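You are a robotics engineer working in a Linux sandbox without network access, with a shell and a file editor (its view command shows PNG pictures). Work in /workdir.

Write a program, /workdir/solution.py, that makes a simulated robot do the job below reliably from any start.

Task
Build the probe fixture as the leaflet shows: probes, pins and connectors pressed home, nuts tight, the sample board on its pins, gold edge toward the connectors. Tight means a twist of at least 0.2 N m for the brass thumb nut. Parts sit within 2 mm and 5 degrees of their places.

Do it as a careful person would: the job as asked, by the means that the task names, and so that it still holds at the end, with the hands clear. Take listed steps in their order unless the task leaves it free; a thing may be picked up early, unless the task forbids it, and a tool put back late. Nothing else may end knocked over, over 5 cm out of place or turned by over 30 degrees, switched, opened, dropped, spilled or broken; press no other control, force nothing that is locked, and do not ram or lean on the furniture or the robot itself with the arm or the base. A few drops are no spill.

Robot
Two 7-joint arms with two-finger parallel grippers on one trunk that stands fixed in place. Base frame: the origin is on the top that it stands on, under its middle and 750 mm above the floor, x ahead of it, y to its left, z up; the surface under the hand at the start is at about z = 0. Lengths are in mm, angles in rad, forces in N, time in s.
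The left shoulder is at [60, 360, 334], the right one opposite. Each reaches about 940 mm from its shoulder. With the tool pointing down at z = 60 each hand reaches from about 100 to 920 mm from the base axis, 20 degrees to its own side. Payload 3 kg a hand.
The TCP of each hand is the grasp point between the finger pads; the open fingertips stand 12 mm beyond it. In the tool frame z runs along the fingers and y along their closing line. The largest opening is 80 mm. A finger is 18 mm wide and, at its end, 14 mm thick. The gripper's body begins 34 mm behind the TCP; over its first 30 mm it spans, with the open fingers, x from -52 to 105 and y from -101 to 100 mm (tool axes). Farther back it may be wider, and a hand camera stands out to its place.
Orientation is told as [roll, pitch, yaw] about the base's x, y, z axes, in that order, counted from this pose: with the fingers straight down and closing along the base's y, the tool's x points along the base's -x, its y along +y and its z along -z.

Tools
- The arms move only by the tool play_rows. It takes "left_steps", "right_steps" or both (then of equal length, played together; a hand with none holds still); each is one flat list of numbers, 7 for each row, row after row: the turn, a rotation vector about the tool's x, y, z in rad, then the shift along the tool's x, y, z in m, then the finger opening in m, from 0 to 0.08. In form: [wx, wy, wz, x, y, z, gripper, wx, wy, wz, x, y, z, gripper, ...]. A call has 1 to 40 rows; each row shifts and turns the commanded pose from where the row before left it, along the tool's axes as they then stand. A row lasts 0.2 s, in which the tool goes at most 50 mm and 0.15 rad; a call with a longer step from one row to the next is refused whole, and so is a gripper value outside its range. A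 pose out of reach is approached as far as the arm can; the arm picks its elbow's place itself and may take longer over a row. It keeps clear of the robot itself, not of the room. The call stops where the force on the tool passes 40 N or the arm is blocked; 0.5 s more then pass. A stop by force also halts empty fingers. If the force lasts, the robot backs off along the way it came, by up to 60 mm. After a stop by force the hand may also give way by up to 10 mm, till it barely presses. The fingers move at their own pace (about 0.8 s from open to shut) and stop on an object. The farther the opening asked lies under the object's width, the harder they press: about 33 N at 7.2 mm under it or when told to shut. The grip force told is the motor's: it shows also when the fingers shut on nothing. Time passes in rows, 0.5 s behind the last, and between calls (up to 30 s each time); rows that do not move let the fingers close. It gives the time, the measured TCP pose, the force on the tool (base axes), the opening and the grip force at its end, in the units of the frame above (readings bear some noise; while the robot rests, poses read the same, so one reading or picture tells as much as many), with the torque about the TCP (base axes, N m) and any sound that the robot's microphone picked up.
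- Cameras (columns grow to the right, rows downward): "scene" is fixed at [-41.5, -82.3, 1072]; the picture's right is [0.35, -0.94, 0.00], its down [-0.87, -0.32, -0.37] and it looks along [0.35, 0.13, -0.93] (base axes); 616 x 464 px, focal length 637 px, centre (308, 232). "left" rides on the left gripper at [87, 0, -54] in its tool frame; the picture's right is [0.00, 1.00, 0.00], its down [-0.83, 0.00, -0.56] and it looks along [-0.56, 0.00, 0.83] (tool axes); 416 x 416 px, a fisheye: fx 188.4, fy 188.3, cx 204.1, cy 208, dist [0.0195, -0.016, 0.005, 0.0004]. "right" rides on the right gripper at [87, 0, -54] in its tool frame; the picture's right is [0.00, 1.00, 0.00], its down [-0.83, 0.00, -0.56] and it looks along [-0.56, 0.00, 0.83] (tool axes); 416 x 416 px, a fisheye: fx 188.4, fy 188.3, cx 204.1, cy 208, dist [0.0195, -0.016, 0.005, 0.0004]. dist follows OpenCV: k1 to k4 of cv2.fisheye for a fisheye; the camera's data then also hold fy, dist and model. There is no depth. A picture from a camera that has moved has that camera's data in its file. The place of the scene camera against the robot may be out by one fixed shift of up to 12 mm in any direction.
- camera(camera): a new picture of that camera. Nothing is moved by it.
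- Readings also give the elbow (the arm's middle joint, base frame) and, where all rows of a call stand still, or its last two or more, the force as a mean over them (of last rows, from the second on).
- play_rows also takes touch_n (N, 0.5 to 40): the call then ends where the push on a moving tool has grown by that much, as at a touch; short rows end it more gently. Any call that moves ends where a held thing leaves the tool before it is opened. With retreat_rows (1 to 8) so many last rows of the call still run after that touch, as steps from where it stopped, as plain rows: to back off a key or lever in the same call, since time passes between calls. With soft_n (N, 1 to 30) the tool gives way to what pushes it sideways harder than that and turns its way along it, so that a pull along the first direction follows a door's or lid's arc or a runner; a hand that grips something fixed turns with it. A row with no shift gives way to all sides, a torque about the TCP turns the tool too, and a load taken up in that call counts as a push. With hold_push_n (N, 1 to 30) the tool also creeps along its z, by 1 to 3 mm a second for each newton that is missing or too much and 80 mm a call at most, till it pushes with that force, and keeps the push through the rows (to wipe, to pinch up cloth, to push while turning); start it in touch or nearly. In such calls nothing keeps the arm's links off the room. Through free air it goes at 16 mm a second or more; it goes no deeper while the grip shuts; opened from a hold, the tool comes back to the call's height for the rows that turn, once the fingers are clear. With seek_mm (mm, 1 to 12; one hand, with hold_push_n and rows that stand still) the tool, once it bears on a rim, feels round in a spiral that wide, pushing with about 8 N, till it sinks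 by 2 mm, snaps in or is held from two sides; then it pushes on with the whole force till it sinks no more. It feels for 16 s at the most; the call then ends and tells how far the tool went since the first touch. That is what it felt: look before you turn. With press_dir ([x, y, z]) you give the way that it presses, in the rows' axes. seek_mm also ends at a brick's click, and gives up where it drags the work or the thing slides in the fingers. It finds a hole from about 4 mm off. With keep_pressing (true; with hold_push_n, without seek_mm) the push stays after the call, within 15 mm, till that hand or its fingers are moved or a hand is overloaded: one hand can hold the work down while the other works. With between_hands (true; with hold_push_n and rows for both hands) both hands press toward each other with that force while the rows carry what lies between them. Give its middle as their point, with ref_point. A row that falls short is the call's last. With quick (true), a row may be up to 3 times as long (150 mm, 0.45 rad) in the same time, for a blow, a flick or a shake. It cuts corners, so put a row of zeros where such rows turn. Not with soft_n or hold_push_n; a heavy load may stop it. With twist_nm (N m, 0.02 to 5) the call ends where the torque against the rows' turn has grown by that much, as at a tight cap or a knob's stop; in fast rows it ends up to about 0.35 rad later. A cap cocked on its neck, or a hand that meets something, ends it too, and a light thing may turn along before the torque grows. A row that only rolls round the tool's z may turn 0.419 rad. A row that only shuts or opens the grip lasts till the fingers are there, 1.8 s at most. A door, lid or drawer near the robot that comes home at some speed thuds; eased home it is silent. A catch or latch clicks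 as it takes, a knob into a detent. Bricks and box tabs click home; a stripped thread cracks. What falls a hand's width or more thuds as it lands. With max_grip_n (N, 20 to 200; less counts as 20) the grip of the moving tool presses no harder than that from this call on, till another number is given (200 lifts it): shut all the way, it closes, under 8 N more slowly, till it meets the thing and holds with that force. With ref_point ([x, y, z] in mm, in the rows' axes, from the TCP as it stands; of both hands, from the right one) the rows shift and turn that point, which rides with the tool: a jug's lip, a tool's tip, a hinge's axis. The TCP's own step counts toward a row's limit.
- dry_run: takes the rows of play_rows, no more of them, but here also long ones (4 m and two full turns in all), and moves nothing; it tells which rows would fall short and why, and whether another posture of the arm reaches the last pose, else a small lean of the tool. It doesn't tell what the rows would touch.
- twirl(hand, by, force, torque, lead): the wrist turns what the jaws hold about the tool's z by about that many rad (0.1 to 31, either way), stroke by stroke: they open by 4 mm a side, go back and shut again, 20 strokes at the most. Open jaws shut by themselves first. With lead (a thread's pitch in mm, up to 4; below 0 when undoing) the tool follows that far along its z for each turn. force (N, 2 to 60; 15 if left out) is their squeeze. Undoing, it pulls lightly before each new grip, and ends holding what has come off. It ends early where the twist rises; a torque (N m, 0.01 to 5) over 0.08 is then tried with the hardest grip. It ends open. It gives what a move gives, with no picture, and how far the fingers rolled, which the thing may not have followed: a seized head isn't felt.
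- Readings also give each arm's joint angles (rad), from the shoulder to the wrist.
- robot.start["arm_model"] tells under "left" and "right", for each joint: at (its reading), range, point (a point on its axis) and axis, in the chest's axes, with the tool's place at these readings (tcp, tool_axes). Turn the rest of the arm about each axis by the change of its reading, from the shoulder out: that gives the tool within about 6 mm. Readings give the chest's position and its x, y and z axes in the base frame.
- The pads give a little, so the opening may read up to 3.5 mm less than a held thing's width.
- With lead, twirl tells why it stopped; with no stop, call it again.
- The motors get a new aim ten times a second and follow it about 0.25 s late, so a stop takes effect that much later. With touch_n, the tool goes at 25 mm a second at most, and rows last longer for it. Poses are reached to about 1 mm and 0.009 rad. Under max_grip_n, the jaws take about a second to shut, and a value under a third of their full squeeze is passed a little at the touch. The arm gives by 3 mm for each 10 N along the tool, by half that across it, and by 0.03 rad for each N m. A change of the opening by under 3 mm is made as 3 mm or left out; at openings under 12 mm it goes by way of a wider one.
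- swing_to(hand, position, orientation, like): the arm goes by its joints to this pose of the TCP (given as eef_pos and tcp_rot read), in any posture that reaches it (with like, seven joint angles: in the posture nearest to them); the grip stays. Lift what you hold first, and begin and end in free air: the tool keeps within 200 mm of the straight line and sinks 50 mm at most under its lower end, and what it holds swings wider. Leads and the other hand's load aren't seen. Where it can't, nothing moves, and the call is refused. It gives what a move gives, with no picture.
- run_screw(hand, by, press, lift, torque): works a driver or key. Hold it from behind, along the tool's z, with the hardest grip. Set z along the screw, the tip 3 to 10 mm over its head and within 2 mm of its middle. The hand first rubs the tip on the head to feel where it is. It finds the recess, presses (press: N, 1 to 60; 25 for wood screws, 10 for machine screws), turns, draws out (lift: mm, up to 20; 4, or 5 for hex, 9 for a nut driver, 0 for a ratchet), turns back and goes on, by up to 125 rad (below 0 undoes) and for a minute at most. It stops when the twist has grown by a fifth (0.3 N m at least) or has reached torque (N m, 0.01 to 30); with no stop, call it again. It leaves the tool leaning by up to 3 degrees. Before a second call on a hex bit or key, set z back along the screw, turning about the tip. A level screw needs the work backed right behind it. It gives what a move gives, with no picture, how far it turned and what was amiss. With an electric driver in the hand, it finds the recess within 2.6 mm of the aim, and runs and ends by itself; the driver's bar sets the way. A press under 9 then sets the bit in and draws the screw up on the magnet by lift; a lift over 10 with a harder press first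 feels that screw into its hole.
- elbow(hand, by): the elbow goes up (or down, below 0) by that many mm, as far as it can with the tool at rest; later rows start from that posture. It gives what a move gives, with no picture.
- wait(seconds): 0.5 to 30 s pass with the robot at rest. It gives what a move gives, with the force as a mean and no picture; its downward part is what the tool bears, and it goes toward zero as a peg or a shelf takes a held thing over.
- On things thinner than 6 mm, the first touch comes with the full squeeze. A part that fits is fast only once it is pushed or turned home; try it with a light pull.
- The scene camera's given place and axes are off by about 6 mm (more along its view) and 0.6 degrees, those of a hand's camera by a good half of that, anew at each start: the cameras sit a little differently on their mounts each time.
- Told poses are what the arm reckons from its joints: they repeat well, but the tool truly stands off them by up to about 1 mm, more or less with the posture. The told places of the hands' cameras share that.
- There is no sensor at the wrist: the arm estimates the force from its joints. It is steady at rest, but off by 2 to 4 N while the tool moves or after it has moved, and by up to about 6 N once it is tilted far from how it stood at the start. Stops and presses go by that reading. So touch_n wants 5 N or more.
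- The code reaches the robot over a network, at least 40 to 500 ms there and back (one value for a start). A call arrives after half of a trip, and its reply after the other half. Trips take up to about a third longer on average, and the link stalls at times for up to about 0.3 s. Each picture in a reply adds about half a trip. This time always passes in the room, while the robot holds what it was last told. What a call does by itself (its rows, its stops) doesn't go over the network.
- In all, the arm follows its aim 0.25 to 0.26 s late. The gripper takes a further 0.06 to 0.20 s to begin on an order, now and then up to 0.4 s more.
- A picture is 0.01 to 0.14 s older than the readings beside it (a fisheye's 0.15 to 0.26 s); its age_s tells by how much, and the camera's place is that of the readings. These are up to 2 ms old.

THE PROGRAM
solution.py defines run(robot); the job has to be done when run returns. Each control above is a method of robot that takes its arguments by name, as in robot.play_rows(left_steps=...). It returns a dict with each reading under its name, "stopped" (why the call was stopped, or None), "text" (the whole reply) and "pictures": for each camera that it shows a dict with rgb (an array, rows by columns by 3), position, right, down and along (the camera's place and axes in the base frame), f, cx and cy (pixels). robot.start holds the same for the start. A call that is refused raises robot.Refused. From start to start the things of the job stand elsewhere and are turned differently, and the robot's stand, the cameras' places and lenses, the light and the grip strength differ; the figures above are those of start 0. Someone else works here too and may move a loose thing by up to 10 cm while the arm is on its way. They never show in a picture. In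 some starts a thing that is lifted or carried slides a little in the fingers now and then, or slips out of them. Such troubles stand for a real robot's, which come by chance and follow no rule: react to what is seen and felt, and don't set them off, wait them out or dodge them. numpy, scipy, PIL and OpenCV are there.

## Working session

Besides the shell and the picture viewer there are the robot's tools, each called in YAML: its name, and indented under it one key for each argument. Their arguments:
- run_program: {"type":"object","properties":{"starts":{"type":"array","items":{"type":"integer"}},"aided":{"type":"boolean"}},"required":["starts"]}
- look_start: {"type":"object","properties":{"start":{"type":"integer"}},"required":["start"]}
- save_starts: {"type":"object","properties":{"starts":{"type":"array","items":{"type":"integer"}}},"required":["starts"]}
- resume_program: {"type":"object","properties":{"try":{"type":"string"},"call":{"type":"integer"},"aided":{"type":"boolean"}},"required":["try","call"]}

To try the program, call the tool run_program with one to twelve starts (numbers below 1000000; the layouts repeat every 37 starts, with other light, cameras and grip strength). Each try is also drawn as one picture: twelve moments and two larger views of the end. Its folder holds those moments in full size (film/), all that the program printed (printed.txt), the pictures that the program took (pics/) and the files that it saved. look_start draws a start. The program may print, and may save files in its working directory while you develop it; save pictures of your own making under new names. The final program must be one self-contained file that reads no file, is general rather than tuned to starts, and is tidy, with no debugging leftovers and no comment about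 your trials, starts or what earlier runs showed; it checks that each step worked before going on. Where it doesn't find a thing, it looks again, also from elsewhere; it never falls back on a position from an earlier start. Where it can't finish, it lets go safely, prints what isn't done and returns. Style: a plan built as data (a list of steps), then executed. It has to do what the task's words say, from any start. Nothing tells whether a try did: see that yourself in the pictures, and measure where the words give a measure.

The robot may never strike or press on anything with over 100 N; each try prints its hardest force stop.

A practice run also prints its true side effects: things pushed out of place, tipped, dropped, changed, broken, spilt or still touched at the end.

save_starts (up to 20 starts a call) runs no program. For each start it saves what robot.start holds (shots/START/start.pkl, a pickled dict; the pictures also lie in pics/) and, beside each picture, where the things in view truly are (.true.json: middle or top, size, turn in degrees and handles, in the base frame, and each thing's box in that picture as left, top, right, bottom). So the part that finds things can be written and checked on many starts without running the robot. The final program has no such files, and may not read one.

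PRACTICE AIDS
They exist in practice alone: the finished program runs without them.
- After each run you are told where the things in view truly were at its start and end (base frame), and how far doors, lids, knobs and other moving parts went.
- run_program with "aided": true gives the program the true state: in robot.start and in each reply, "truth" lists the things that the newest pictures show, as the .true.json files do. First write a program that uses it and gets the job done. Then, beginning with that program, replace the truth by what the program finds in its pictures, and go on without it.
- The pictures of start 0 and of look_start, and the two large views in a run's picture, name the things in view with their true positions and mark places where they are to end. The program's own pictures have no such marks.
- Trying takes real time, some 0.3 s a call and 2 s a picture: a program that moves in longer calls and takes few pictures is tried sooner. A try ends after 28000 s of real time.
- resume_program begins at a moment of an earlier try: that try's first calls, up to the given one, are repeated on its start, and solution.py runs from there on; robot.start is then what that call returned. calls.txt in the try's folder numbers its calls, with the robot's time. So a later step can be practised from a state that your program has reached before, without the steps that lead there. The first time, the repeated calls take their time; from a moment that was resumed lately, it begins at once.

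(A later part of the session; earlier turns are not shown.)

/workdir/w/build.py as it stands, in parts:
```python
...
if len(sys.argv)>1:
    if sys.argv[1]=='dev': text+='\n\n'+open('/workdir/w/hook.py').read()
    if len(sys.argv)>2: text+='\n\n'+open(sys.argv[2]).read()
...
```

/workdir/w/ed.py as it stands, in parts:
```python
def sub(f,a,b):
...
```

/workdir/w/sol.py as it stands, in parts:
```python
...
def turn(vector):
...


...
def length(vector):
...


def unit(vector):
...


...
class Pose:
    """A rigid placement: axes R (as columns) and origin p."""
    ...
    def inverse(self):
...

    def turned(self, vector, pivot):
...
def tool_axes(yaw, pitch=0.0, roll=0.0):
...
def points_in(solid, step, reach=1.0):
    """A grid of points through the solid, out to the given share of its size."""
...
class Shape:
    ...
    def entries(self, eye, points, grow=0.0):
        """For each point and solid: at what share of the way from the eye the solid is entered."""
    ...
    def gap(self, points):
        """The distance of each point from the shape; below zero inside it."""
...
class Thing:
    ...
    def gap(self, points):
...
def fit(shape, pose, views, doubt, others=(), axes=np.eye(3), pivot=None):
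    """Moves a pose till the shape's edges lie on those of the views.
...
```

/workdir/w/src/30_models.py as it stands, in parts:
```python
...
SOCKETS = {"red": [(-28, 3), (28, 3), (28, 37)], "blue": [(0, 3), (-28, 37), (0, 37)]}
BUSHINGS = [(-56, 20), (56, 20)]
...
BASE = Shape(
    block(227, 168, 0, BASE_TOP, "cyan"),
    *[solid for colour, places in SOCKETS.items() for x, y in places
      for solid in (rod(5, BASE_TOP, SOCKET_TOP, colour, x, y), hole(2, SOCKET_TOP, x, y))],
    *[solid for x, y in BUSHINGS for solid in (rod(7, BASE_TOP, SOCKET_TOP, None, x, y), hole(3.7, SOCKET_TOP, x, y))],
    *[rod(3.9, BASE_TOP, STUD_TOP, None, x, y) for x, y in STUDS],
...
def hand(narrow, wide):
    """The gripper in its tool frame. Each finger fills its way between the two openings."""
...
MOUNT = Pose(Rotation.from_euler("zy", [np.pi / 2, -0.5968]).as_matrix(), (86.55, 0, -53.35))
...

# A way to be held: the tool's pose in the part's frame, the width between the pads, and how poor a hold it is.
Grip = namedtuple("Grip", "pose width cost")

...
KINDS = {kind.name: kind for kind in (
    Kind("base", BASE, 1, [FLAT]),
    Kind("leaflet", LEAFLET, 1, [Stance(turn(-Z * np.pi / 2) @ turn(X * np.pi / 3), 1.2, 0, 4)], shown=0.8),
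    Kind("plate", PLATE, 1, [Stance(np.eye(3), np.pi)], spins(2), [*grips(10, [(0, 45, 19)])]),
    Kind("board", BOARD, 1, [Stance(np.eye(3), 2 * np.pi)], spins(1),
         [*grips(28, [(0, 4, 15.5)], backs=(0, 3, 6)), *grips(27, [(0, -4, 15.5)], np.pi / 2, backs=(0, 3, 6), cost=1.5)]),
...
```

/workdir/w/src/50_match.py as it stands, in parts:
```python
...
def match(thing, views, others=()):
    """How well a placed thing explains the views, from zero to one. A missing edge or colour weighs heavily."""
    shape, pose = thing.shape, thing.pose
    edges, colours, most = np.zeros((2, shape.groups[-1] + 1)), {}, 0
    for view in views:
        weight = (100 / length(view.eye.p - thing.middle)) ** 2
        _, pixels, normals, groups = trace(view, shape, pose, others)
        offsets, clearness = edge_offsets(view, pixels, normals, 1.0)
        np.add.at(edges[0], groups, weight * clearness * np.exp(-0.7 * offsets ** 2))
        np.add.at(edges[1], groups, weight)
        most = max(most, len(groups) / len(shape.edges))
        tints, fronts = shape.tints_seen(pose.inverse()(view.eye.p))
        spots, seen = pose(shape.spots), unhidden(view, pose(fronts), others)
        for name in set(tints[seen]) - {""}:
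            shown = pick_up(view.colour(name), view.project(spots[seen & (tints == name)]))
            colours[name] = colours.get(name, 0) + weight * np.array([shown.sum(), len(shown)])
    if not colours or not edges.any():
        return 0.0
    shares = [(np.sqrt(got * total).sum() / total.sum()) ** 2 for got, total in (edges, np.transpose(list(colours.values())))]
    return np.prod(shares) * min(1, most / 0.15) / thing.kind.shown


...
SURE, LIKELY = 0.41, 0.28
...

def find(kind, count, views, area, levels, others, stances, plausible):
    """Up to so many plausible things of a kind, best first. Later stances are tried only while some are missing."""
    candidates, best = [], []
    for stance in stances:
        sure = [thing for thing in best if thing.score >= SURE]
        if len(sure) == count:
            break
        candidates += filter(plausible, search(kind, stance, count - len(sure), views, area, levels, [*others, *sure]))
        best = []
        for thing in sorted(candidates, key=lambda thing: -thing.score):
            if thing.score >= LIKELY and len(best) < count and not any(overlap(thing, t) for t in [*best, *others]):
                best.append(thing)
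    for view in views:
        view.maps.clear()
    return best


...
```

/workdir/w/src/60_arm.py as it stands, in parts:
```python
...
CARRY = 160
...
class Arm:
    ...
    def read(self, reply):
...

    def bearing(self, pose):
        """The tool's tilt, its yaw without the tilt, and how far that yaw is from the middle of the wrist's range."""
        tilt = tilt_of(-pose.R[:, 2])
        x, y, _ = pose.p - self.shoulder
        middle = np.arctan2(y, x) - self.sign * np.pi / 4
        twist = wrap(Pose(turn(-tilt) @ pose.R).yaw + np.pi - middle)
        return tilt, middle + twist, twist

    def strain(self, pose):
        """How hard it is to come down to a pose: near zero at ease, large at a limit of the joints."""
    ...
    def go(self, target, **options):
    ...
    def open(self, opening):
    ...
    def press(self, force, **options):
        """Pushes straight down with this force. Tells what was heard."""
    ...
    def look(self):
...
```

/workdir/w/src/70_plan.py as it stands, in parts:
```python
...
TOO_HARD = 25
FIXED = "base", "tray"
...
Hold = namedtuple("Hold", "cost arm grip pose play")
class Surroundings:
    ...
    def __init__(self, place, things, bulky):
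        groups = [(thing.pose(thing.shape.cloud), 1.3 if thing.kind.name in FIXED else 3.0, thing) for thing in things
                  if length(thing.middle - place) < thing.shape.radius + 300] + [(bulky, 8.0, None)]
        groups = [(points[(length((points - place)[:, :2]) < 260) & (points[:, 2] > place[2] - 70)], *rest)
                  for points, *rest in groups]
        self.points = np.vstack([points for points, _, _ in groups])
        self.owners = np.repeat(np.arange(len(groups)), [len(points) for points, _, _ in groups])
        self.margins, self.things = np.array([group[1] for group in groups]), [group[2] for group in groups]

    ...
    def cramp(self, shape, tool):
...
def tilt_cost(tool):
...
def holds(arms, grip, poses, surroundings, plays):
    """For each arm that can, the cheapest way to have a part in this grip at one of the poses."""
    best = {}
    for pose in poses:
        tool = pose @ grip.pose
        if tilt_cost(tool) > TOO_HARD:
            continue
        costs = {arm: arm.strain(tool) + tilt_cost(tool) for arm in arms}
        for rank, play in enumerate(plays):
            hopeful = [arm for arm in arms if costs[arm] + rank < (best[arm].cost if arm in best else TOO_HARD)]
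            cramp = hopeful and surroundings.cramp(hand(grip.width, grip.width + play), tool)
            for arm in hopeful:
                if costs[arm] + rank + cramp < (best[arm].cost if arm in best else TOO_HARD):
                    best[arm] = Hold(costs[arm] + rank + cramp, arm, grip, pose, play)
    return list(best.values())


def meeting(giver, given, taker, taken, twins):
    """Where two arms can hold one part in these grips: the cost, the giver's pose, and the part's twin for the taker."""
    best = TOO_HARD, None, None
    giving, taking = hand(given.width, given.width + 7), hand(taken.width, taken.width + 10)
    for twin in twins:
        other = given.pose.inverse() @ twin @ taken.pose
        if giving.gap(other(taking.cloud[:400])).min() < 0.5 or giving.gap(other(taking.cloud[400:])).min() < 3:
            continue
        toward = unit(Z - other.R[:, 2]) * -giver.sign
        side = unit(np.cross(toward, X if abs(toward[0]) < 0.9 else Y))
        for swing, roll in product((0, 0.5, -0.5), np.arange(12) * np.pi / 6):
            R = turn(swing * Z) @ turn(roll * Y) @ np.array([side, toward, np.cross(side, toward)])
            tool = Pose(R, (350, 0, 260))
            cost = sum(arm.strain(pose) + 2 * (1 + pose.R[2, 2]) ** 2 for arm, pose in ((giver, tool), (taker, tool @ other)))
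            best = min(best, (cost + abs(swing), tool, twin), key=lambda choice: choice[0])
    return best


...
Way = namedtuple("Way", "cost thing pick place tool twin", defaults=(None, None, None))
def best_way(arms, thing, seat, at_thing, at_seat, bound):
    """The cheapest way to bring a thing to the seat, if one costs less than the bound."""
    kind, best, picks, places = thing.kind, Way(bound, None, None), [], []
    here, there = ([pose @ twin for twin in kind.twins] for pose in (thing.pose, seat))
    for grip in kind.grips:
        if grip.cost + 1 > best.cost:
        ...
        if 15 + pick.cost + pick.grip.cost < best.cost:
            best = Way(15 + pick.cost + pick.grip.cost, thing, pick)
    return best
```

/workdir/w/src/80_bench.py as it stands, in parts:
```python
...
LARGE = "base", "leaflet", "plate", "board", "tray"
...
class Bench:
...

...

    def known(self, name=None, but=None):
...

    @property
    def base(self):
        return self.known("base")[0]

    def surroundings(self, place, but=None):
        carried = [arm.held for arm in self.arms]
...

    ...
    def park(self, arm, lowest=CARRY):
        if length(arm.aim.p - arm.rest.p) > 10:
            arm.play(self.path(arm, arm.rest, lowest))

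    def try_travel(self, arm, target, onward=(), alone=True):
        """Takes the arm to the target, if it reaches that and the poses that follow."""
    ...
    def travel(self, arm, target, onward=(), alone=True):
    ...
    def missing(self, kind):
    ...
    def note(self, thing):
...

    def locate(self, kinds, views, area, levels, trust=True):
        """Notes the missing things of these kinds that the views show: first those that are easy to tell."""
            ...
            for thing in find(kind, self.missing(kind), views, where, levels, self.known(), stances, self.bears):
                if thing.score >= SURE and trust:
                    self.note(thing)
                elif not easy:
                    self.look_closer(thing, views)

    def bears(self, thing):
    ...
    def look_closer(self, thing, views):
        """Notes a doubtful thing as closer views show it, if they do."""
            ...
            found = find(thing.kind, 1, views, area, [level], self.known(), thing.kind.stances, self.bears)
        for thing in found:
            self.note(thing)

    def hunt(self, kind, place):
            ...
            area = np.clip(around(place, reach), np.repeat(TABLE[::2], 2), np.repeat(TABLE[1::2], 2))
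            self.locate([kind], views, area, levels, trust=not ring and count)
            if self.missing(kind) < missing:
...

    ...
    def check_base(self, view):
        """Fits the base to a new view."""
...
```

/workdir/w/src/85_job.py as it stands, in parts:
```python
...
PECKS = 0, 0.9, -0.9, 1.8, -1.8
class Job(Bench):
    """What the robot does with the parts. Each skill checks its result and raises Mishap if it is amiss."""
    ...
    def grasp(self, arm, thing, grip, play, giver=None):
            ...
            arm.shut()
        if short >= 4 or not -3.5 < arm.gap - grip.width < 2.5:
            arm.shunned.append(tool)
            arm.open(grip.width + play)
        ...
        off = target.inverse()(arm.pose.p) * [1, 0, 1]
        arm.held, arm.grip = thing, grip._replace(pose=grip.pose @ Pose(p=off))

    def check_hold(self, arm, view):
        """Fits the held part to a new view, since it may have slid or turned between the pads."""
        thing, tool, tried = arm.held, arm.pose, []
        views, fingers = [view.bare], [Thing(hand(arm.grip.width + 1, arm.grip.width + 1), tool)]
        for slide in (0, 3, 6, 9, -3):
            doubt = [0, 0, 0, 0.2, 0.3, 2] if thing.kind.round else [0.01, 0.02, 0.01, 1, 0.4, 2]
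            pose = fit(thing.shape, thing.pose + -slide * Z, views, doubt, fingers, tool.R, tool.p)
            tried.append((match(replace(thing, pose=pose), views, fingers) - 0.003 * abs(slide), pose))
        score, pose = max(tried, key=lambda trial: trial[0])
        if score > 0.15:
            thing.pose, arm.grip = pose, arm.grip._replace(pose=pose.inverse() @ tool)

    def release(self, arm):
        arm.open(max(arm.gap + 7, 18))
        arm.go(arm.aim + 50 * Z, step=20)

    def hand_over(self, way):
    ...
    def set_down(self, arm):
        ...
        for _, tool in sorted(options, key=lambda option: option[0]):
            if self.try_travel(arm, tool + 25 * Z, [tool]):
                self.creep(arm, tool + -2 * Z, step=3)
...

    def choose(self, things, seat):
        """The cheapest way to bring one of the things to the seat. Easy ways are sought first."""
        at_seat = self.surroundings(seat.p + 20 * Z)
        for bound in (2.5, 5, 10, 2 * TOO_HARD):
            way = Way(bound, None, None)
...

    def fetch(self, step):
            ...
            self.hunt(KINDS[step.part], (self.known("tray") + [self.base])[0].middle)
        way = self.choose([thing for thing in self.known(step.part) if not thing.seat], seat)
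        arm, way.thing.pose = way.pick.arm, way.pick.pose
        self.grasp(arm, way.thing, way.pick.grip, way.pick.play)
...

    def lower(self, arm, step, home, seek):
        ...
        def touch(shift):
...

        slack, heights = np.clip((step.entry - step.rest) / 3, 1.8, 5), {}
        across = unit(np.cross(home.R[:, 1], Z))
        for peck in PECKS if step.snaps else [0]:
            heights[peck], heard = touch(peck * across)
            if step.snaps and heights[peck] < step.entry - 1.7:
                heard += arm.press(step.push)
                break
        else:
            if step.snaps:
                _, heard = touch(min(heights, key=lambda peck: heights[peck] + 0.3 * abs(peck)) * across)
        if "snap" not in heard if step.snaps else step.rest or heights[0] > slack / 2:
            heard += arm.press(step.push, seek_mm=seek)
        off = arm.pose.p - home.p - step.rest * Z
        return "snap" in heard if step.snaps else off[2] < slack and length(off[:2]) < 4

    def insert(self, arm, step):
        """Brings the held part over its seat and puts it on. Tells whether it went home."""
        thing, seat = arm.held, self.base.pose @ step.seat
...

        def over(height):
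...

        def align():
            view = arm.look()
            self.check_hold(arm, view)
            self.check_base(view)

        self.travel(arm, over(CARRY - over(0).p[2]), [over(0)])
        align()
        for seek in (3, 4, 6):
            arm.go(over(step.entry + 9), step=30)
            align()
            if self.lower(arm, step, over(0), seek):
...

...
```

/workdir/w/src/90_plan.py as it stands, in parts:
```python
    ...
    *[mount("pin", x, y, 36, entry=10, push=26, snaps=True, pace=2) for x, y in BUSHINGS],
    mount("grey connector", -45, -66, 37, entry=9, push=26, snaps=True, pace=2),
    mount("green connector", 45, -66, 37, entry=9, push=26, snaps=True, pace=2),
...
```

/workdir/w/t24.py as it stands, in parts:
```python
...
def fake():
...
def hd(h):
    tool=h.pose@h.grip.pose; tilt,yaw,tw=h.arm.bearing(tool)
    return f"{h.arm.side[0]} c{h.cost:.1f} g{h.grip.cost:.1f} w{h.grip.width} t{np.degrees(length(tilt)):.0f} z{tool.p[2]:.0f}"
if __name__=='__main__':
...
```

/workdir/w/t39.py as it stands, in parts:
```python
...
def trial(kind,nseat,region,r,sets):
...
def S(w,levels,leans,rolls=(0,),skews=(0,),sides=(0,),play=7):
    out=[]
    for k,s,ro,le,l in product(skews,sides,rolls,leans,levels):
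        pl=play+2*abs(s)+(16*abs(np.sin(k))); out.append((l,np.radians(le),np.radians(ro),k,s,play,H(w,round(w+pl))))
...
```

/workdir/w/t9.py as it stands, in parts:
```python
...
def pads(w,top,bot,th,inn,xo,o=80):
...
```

```bash
cd /workdir/w; cat > e.py <<'EOF'
from ed import sub
# --- finding: only close views are trusted
sub('50_match.py', '''def find(kind, count, views, area, levels, others, stances, plausible):
    """Up to so many plausible things of a kind, best first. Later stances are tried only while some are missing."""
    candidates, best = [], []
    for stance in stances:
        sure = [thing for thing in best if thing.score >= SURE]
        if len(sure) == count:
            break
''', '''def certain(thing, views):
    """Whether a thing matches well, and was seen from near enough for its size."""
    return thing.score >= SURE and any(length(view.eye.p - thing.middle) < 170 + 1.5 * thing.shape.radius for view in views)


def find(kind, count, views, area, levels, others, stances, plausible):
    """Plausible things of a kind, best first. Later stances are tried only while fewer than count are certain."""
    candidates, best = [], []
    for stance in stances:
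        sure = [thing for thing in best if certain(thing, views)]
        if len(sure) >= count:
            break
''')
sub('50_match.py', '''            if thing.score >= LIKELY and len(best) < count and not''', '''            if thing.score >= LIKELY and len(best) < count + 2 and not''')
sub('50_match.py', '''    for view in views:
        view.maps.clear()
    return best
''', '''    for view in views:
        view.maps.clear()
    return sorted(best, key=lambda thing: not certain(thing, views))
''')
sub('80_bench.py', "levels, trust=True):", "levels):")
sub('80_bench.py', "levels, trust=not ring and count)", "levels)")
sub('80_bench.py', '''                if thing.score >= SURE and trust:
                    self.note(thing)
                elif not easy:
                    self.look_closer(thing, views)
''', '''                if self.missing(kind) and certain(thing, views):
                    self.note(thing)
                elif self.missing(kind) and not easy:
                    self.look_closer(thing, views)
''')
sub('80_bench.py', '''        for thing in found:
            self.note(thing)
''', '''        for thing in found[:1]:
            self.note(thing)
''')

# --- changing arms costs a little
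sub('60_arm.py', '''    def bearing(self, pose):''', '''    @property
    def resting(self):
        return length(self.aim.p - self.rest.p) < 10

    def bearing(self, pose):''')
sub('80_bench.py', "        if length(arm.aim.p - arm.rest.p) > 10:\n", "        if not arm.resting:\n")
sub('70_plan.py', "costs = {arm: arm.strain(tool) + tilt_cost(tool) for arm in arms}", "costs = {arm: arm.strain(tool) + tilt_cost(tool) + 0.3 * arm.resting for arm in arms}")
sub('70_plan.py', '''        groups = [(thing.pose(thing.shape.cloud), 1.3 if thing.kind.name in FIXED else 3.0, thing) for thing in things
                  if length(thing.middle - place) < thing.shape.radius + 300] + [(bulky, 8.0, None)]
''', '''        groups = [(thing.pose(thing.shape.cloud), 1.3 if thing.kind.name in FIXED else 2.0 if thing.seat else 3.0, thing)
                  for thing in things if length(thing.middle - place) < thing.shape.radius + 300] + [(bulky, 8.0, None)]
''')
sub('70_plan.py', '''def meeting(''', '''def snatch(arms, thing, surroundings):
    """The cheapest hold of any sort, straight or askew, by which a cramped part can at least be taken out."""
    cloud, (long, *_, high) = thing.pose(thing.shape.cloud), thing.shape.halves[0]
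    line = long * X if long > high else high * Z

    def hold(values):
        along, across, back, yaw, pitch, roll = values
        R = turn(yaw * Z) @ tool_axes(0, pitch, roll)
        tool = Pose(R, thing.pose(thing.shape.middle + np.sin(along) * line) + R @ [7 * np.sin(across), 0, -2 - 5.5 * np.sin(back)])
        x, y, z = tool.inverse()(cloud).T
        between = y[(abs(x) < 11) & (z < 14)]
        tool, width = tool + R[:, 1] * (between.min() + between.max()) / 2, round(np.ptp(between)) + 1
        closing = abs(R[:, 1] @ thing.pose.R)
        skew = np.arccos(min(1, max(length(closing[:2]), closing[2]) if thing.kind.round else closing.max()))
        cost = (20 * skew ** 2 + np.sin(along) ** 2 + np.sin(across) ** 2 + np.sin(back) + 1 + tilt_cost(tool)
                + surroundings.cramp(hand(width - 4, width + 3), tool) + TOO_HARD * (width > 70))
        grip = Grip(thing.pose.inverse() @ tool, width, None)
        return min((Hold(cost + arm.strain(tool), arm, grip, thing.pose, 4) for arm in arms), key=lambda one: one.cost), values

    random = np.random.default_rng(0)
    tried = [hold(random.normal(size=6) * [2, 2, 2, 9, 0.35, 0.15]) for _ in range(600)]
    for size in (0.4, 0.25, 0.15, 0.1, 0.05):
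        tried = sorted(tried, key=lambda trial: trial[0].cost)[:12]
        tried += [hold(values + size * random.normal(size=6) * [2, 2, 2, 1, 0.6, 0.4]) for _, values in tried * 15]
    return min((one for one, _ in tried), key=lambda one: one.cost)


def meeting(''')
sub('70_plan.py', '''            best = Way(15 + pick.cost + pick.grip.cost, thing, pick)
    return best
''', '''            best = Way(15 + pick.cost + pick.grip.cost, thing, pick)
    if best.cost > 22 and kind.shape.radius < 50:
        pick = snatch(arms, thing, at_thing)
        best = min(best, Way(17 + pick.cost, thing, pick), key=lambda way: way.cost)
    return best
''')

s=open('src/85_job.py').read()
a=s.index('    def check_hold('); b=s.index('    def release(')
s=s[:a]+'''    def check_hold(self, arm, view):
        """Fits the held part to a new view, since it may have slid or turned between the pads."""
        thing, tool, tried = arm.held, arm.pose, []
        views, fingers = [view.bare], [Thing(hand(arm.grip.width + 1, arm.grip.width + 1), tool)]
        for slide, swing in product((0, 3, 6, 9, -3, -6), [0] if thing.kind.round else (0, 0.12, -0.12, 0.25, -0.25)):
            moved = bool(slide or swing)
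            doubt = [0, 0, 0, 0.2, 0.3] if thing.kind.round else [2e-4 * thing.shape.radius, 0.03, 0.01, 1, 0.4]
            pose = thing.pose.turned(swing * tool.R[:, 1], tool.p) + -slide * Z
            for _ in range(1 + (thing.kind.name in LARGE)):
                pose = fit(thing.shape, pose, views, [*doubt, 0.3 + moved], fingers, tool.R, tool.p)
            tried.append((match(replace(thing, pose=pose), views, fingers) - 0.05 * moved, pose))
        score, pose = max(tried, key=lambda trial: trial[0])
        if score > 0.15:
            thing.pose, arm.grip = pose, arm.grip._replace(pose=pose.inverse() @ tool)

'''+s[b:]
a=s.index('        slack, heights = np.clip('); b=s.index('    def insert(')
s=s[:a]+'''        slack, heights = np.clip((step.entry - step.rest) / 3, 1.8, 5), {}
        across = unit(np.cross(home.R[:, 1], Z))
        for peck in PECKS if step.snaps else [0]:
            heights[peck], heard = touch(peck * across)
            if not step.snaps or heights[peck] < max(step.entry + 0.8, *heights.values()) - 1.1:
                break
        else:
            _, heard = touch(min(heights, key=lambda peck: heights[peck] + 0.3 * abs(peck)) * across)
        if step.snaps:
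            heard += arm.press(step.push)
            return "snap" in heard or "snap" in arm.press(step.push, seek_mm=seek)
        if step.rest or heights[0] > slack / 2:
            arm.press(step.push, seek_mm=seek)
        off = arm.pose.p - home.p - step.rest * Z
        return off[2] < slack and length(off[:2]) < 4

'''+s[b:]
open('src/85_job.py','w').write(s)
sub('85_job.py','''        def align():
            view = arm.look()
            self.check_hold(arm, view)
            self.check_base(view)

        self.travel(arm, over(CARRY - over(0).p[2]), [over(0)])
        align()
        for seek in (3, 4, 6):
            arm.go(over(step.entry + 9), step=30)
''','''        def hidden(tool):
            """The share of the base that the part hides from the camera."""
            inward = arm.grip.pose @ tool.inverse()
            return np.isfinite(thing.shape.entries(arm.grip.pose(MOUNT.p), (inward @ self.base.pose)(BASE.core))).any(1).mean()

        def align():
            view = arm.look()
            self.check_hold(arm, view)
            if hidden(arm.pose) < 0.6:
                self.check_base(view)

        high = CARRY - over(0).p[2]
        lookouts = [(over(high) + aside * self.base.pose.R[:, 1], abs(aside) / 50) for aside in (0, 90, -90, 130, -130)]
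        lookout, _ = min(lookouts, key=lambda option: option[1] + arm.strain(option[0]) + 10 * hidden(option[0]))
        self.travel(arm, lookout, [over(high), over(0)])
        align()
        if length(over(high).p - arm.aim.p) > 15:
            arm.go(over(high))
        for seek in (3, 4, 6):
            arm.go(over(step.entry + 9), step=30)
''')
sub('85_job.py','''        if short >= 4 or not -3.5 < arm.gap - grip.width < 2.5:
''','''        if short >= 4 or not (2 if grip.cost is None else grip.width - 3.5) < arm.gap < grip.width + 2.5:
''')
sub('85_job.py','''        arm.held, arm.grip = thing, grip._replace(pose=grip.pose @ Pose(p=off))
''','''        arm.held, arm.grip = thing, grip._replace(pose=grip.pose @ Pose(p=off), width=min(grip.width, round(arm.gap) + 2))
''')
sub('85_job.py','''        way = self.choose([thing for thing in self.known(step.part) if not thing.seat], seat)
''','''        loose = [thing for thing in self.known(step.part) if not thing.seat]
        in_the_way = [thing for thing in loose if (abs(self.base.pose.inverse()(thing.middle)) < BASE.halves[0] * [1, 1, 9]).all()]
        way = self.choose(in_the_way or loose, seat)
''')
sub('85_job.py','''            if self.try_travel(arm, tool + 25 * Z, [tool]):''','''            if self.try_travel(arm, tool + 50 * Z, [tool]):''')
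sub('85_job.py',"for bound in (2.5, 5, 10, 2 * TOO_HARD):","for bound in (3, 6, 11, 20, 2 * TOO_HARD):")
sub('70_plan.py',"if best.cost > 22 and","if best.cost > 20 and")
sub('30_models.py','''the width between the pads, and how poor a hold it is.''','''the width between the pads, and how poor a hold it is
# (None: a makeshift, in which the part shifts as the fingers shut).''')
sub('90_plan.py','''-45, -66, 37, entry=9,''','''-45, -66, 37, entry=10.5,''')
sub('90_plan.py',''' 45, -66, 37, entry=9,''',''' 45, -66, 37, entry=10.5,''')
sub('/workdir/w/hook.py',"g{h.grip.cost:.1f}","g{h.grip.cost or 0:.1f}{'SNATCH' if h.grip.cost is None else ''}")
sub('/workdir/w/t24.py',"g{h.grip.cost:.1f}","g{h.grip.cost or 0:.1f}{'SNATCH' if h.grip.cost is None else ''}")
EOF
python3 e.py; python3 build.py; cat > t41.py <<'EOF'
from t24 import *
rng=np.random.default_rng(2); job=Job(fake())
seats=[(KINDS[f'{c} probe'],(x,y,36)) for c,P in SOCKETS.items() for x,y in P]+[(KINDS['pin'],(x,y,36)) for x,y in BUSHINGS]
what=sys.argv[1]
if what=='probe': kind=KINDS['red probe']; r=5.4; ns=lambda:rng.integers(0,6); reg=(-50,50,-20,60)
if what=='pin': kind=KINDS['pin']; r=5.9; ns=lambda:rng.integers(6,8); reg=(-85,85,-20,60)
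if what=='spacer': kind=KINDS['spacer']; r=8.8; ns=lambda:8; reg=(-100,100,-50,75)
B=Pose(turn(Z*2.5),(300,130,0)); out=[]
for i in range(int(sys.argv[2])):
    job.things=[Thing(BASE,B,KINDS['base'])]+[Thing(k.shape,B@Pose(p=p),k,seat=Pose(p=p)) for k,p in seats[:ns()]]
    pts=np.vstack([t.pose(np.vstack([points_in(s,3) for s in t.shape.bulk[(t.shape is BASE):]])) for t in job.things]); pts=pts[pts[:,2]>35.5]
    while 1:
        R=turn(rng.uniform(0,7)*Z)@turn(Y*np.pi/2); m=B([rng.uniform(*reg[:2]),rng.uniform(*reg[2:]),35+r]); po=Pose(R,m-R@kind.shape.middle)
        if kind.shape.gap(po.inverse()(pts)).min()>0: break
    t=Thing(kind.shape,po,kind); t0=time.process_time(); near=job.surroundings(t.middle); h=snatch(job.arms,t,near); tool=po@h.grip.pose
    cl=abs(tool.R[:,1]@po.R); gap=hand(h.grip.width-4,h.grip.width+3).gap(tool.inverse()(pts)).min()
    print(B.inverse()(m)[:2],len(job.things)-1,hd(h),f'angle {np.degrees(np.arcsin(cl[2])):.0f} gap {gap:.1f} {time.process_time()-t0:.1f}s'); out.append((h.cost,gap))
out=np.array(out); print(what,[(th,(out[:,1]>th).mean()) for th in(-2,-1,0,1)])
EOF
(OMP_NUM_THREADS=1 timeout 550 python3 t41.py pin 20 > o1.txt 2>&1 &) ; OMP_NUM_THREADS=1 timeout 280 python3 t41.py probe 30; cat o1.txt
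```

```text
[ 31. -13.] 5 r c6.8 g0.0SNATCH w11 t0 z48 angle 2 gap 2.0 5.0s
[18. 11.] 1 r c6.6 g0.0SNATCH w12 t1 z48 angle 5 gap 0.1 3.1s
[ 1. 51.] 0 l c5.3 g0.0SNATCH w44 t1 z48 angle 90 gap 2.8 3.4s
[-18.  54.] 1 l c5.4 g0.0SNATCH w44 t0 z48 angle 89 gap 0.8 3.0s
[-39. -12.] 1 l c6.6 g0.0SNATCH w44 t0 z48 angle 82 gap 2.7 3.1s
[39. 29.] 2 l c10.4 g0.0SNATCH w42 t4 z48 angle 72 gap 0.5 3.1s
[20. 17.] 0 r c6.7 g0.0SNATCH w13 t1 z48 angle 13 gap 0.1 2.9s
[ 33. -12.] 4 r c7.0 g0.0SNATCH w44 t1 z48 angle 89 gap 0.1 3.4s
[ 1. 57.] 1 l c4.8 g0.0SNATCH w12 t1 z48 angle 3 gap 2.0 2.7s
[-49.   4.] 2 l c9.6 g0.0SNATCH w38 t0 z48 angle 71 gap 1.5 3.4s
[-39. -15.] 2 r c6.0 g0.0SNATCH w11 t0 z48 angle 1 gap 2.0 4.0s
[-11.   9.] 0 r c6.9 g0.0SNATCH w43 t6 z48 angle 78 gap 3.5 4.4s
[41. 57.] 4 r c5.6 g0.0SNATCH w44 t1 z48 angle 87 gap 2.5 3.9s
[-44.  -5.] 3 l c6.9 g0.0SNATCH w44 t0 z48 angle 90 gap 1.6 3.9s
[40. 49.] 0 r c6.9 g0.0SNATCH w43 t3 z48 angle 76 gap 1.2 3.2s
[-45.  58.] 2 r c4.8 g0.0SNATCH w13 t0 z48 angle 8 gap 2.8 3.1s
[-21. -12.] 4 l c7.0 g0.0SNATCH w12 t1 z48 angle 5 gap 2.1 3.5s
[41. 34.] 3 l c10.3 g0.0SNATCH w44 t2 z48 angle 82 gap 0.5 3.2s
[47. 56.] 2 r c5.6 g0.0SNATCH w12 t1 z48 angle 5 gap 1.1 3.0s
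[13. 35.] 1 r c8.2 g0.0SNATCH w41 t1 z48 angle 68 gap 0.0 3.8s
[46. 37.] 1 r c6.7 g0.0SNATCH w13 t0 z48 angle 14 gap 0.7 3.1s
[47.  1.] 5 r c7.4 g0.0SNATCH w12 t0 z48 angle 13 gap 2.0 3.8s
[-1. 53.] 1 l c5.5 g0.0SNATCH w11 t1 z48 angle 0 gap 5.4 3.4s
[ 38. -11.] 1 r c4.6 g0.0SNATCH w11 t1 z48 angle 1 gap 2.4 4.3s
[-42.  40.] 1 l c5.6 g0.0SNATCH w12 t0 z48 angle 5 gap 1.7 2.9s
[-22.  58.] 1 r c4.8 g0.0SNATCH w12 t2 z48 angle 5 gap 2.7 2.7s
[39. 57.] 0 r c4.4 g0.0SNATCH w12 t0 z48 angle 4 gap 2.8 3.6s
[49. 57.] 2 r c7.1 g0.0SNATCH w12 t16 z49 angle 5 gap -0.1 2.9s
[-43.  -7.] 4 l c7.5 g0.0SNATCH w44 t1 z48 angle 81 gap 0.8 4.4s
[-41.  -8.] 5 r c7.1 g0.0SNATCH w12 t1 z48 angle 5 gap 0.4 5.0s
probe [(-2, np.float64(1.0)), (-1, np.float64(1.0)), (0, np.float64(0.9666666666666667)), (1, np.float64(0.6333333333333333))]
[-48. -12.] 7 l c4.8 g0.0SNATCH w14 t1 z48 angle 6 gap 1.2 5.4s
[16. 41.] 6 r c6.2 g0.0SNATCH w13 t2 z48 angle 3 gap 2.4 3.5s
[-56.  -6.] 7 r c7.8 g0.0SNATCH w13 t2 z48 angle 4 gap 1.7 3.5s
[-66. -18.] 6 r c4.8 g0.0SNATCH w13 t1 z48 angle 3 gap 3.0 3.5s
[79. -2.] 7 r c4.0 g0.0SNATCH w56 t1 z48 angle 88 gap 2.7 3.0s
[73. 43.] 7 r c4.7 g0.0SNATCH w56 t0 z48 angle 80 gap 3.4 3.0s
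[-75.  59.] 6 r c4.0 g0.0SNATCH w56 t1 z48 angle 87 gap 3.1 2.6s
[-31. -16.] 6 r c4.5 g0.0SNATCH w13 t0 z48 angle 2 gap 3.8 3.3s
[  4. -19.] 7 r c5.1 g0.0SNATCH w56 t0 z48 angle 86 gap 3.1 5.1s
[11. 42.] 6 l c10.9 g0.0SNATCH w15 t2 z48 angle 17 gap 1.0 4.7s
[81. 29.] 7 r c4.1 g0.0SNATCH w13 t0 z48 angle 4 gap 3.1 4.0s
[-78.  51.] 6 r c4.5 g0.0SNATCH w56 t1 z48 angle 89 gap 3.2 3.7s
[12. 57.] 7 r c7.8 g0.0SNATCH w55 t10 z49 angle 74 gap 3.1 4.6s
[41. 58.] 7 r c5.4 g0.0SNATCH w56 t1 z48 angle 83 gap 3.0 4.1s
[-52. -15.] 7 l c6.4 g0.0SNATCH w15 t25 z51 angle 9 gap 2.0 3.8s
[39. 53.] 6 r c6.2 g0.0SNATCH w14 t3 z48 angle 7 gap 2.2 3.4s
[-45. -14.] 7 l c7.1 g0.0SNATCH w55 t2 z48 angle 78 gap 1.1 5.0s
[-2. 51.] 6 l c11.3 g0.0SNATCH w48 t1 z48 angle 69 gap 2.1 3.9s
[-54.  44.] 7 r c9.5 g0.0SNATCH w55 t4 z48 angle 75 gap 1.2 3.7s
[-56.  -8.] 6 l c4.4 g0.0SNATCH w13 t1 z48 angle 2 gap 2.0 4.1s
pin [(-2, np.float64(1.0)), (-1, np.float64(1.0)), (0, np.float64(1.0)), (1, np.float64(1.0))]
```

```bash
cd /workdir; ls w w/src runs | head -150; wc -l w/src/*.py
```

```text
runs:
002_start1
004_start0
005_start0
006_start0
007_start0
008_start0
009_start0
010_start0
011_start0
012_start0
013_start1
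013_start12
013_start17
013_start2
013_start20
013_start24
013_start26
013_start28
013_start3
013_start6
013_start8
013_start9
014_start9
015_start0
016_start0
017_start0
017_start1
017_start24
017_start26
017_start9
018_start1
018_start11
018_start2
018_start4
019_start0
019_start1
019_start24
019_start3

w:
__pycache__
arm1.py
ba0.py
ba1.pkl
build.py
cal_013_start1.pkl
cal_013_start12.pkl
cal_013_start17.pkl
cal_013_start2.pkl
cal_013_start20.pkl
cal_013_start24.pkl
cal_013_start26.pkl
cal_013_start28.pkl
cal_013_start3.pkl
cal_013_start6.pkl
cal_013_start8.pkl
cal_013_start9.pkl
cam0.py
dv.py
e.py
ed.py
found_013_start28.pkl
found_013_start9.pkl
hook.py
lg.py
lg.sh
lib0.py
m.png
m2.png
m3.png
mont.py
o1.txt
o2.txt
oldworld
ov_board.pkl
ov_green.pkl
ov_grey.pkl
ov_nut.pkl
ov_pin.pkl
ov_plate.pkl
ov_probe.pkl
ov_spacer.pkl
p0.pkl
pk.py
sh.py
sol.py
src
src_v0
sv.py
t1.py
t10.py
t11.py
t12.py
t13.py
t14.py
t15.py
t16.py
t17.py
t18.py
t19.py
t2.py
t20.py
t21.py
t22.py
t23.py
t24.py
t25.py
t26.py
t27.py
t28.py
t29.py
t3.py
t30.py
t31.py
t32.py
t33.py
t34.py
t35.py
t36.py
t37.py
t38.py
t39.py
t4.py
t40.py
t41.py
t5.py
t6.py
t7.py
t8.py
t9.py
tab.py
v.py
world_013_start1.pkl
world_013_start12.pkl
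world_013_start17.pkl
world_013_start2.pkl
world_013_start20.pkl
world_013_start24.pkl
world_013_start26.pkl
world_013_start28.pkl
world_013_start3.pkl
world_013_start6.pkl
world_013_start8.pkl
world_013_start9.pkl
x1.py

w/src:
10_head.py
20_shape.py
   96 w/src/10_head.py
  117 w/src/20_shape.py
  157 w/src/30_models.py
  178 w/src/40_view.py
  221 w/src/50_match.py
  152 w/src/60_arm.py
  135 w/src/70_plan.py
  189 w/src/80_bench.py
  305 w/src/85_job.py
   39 w/src/90_plan.py
 1589 total
```

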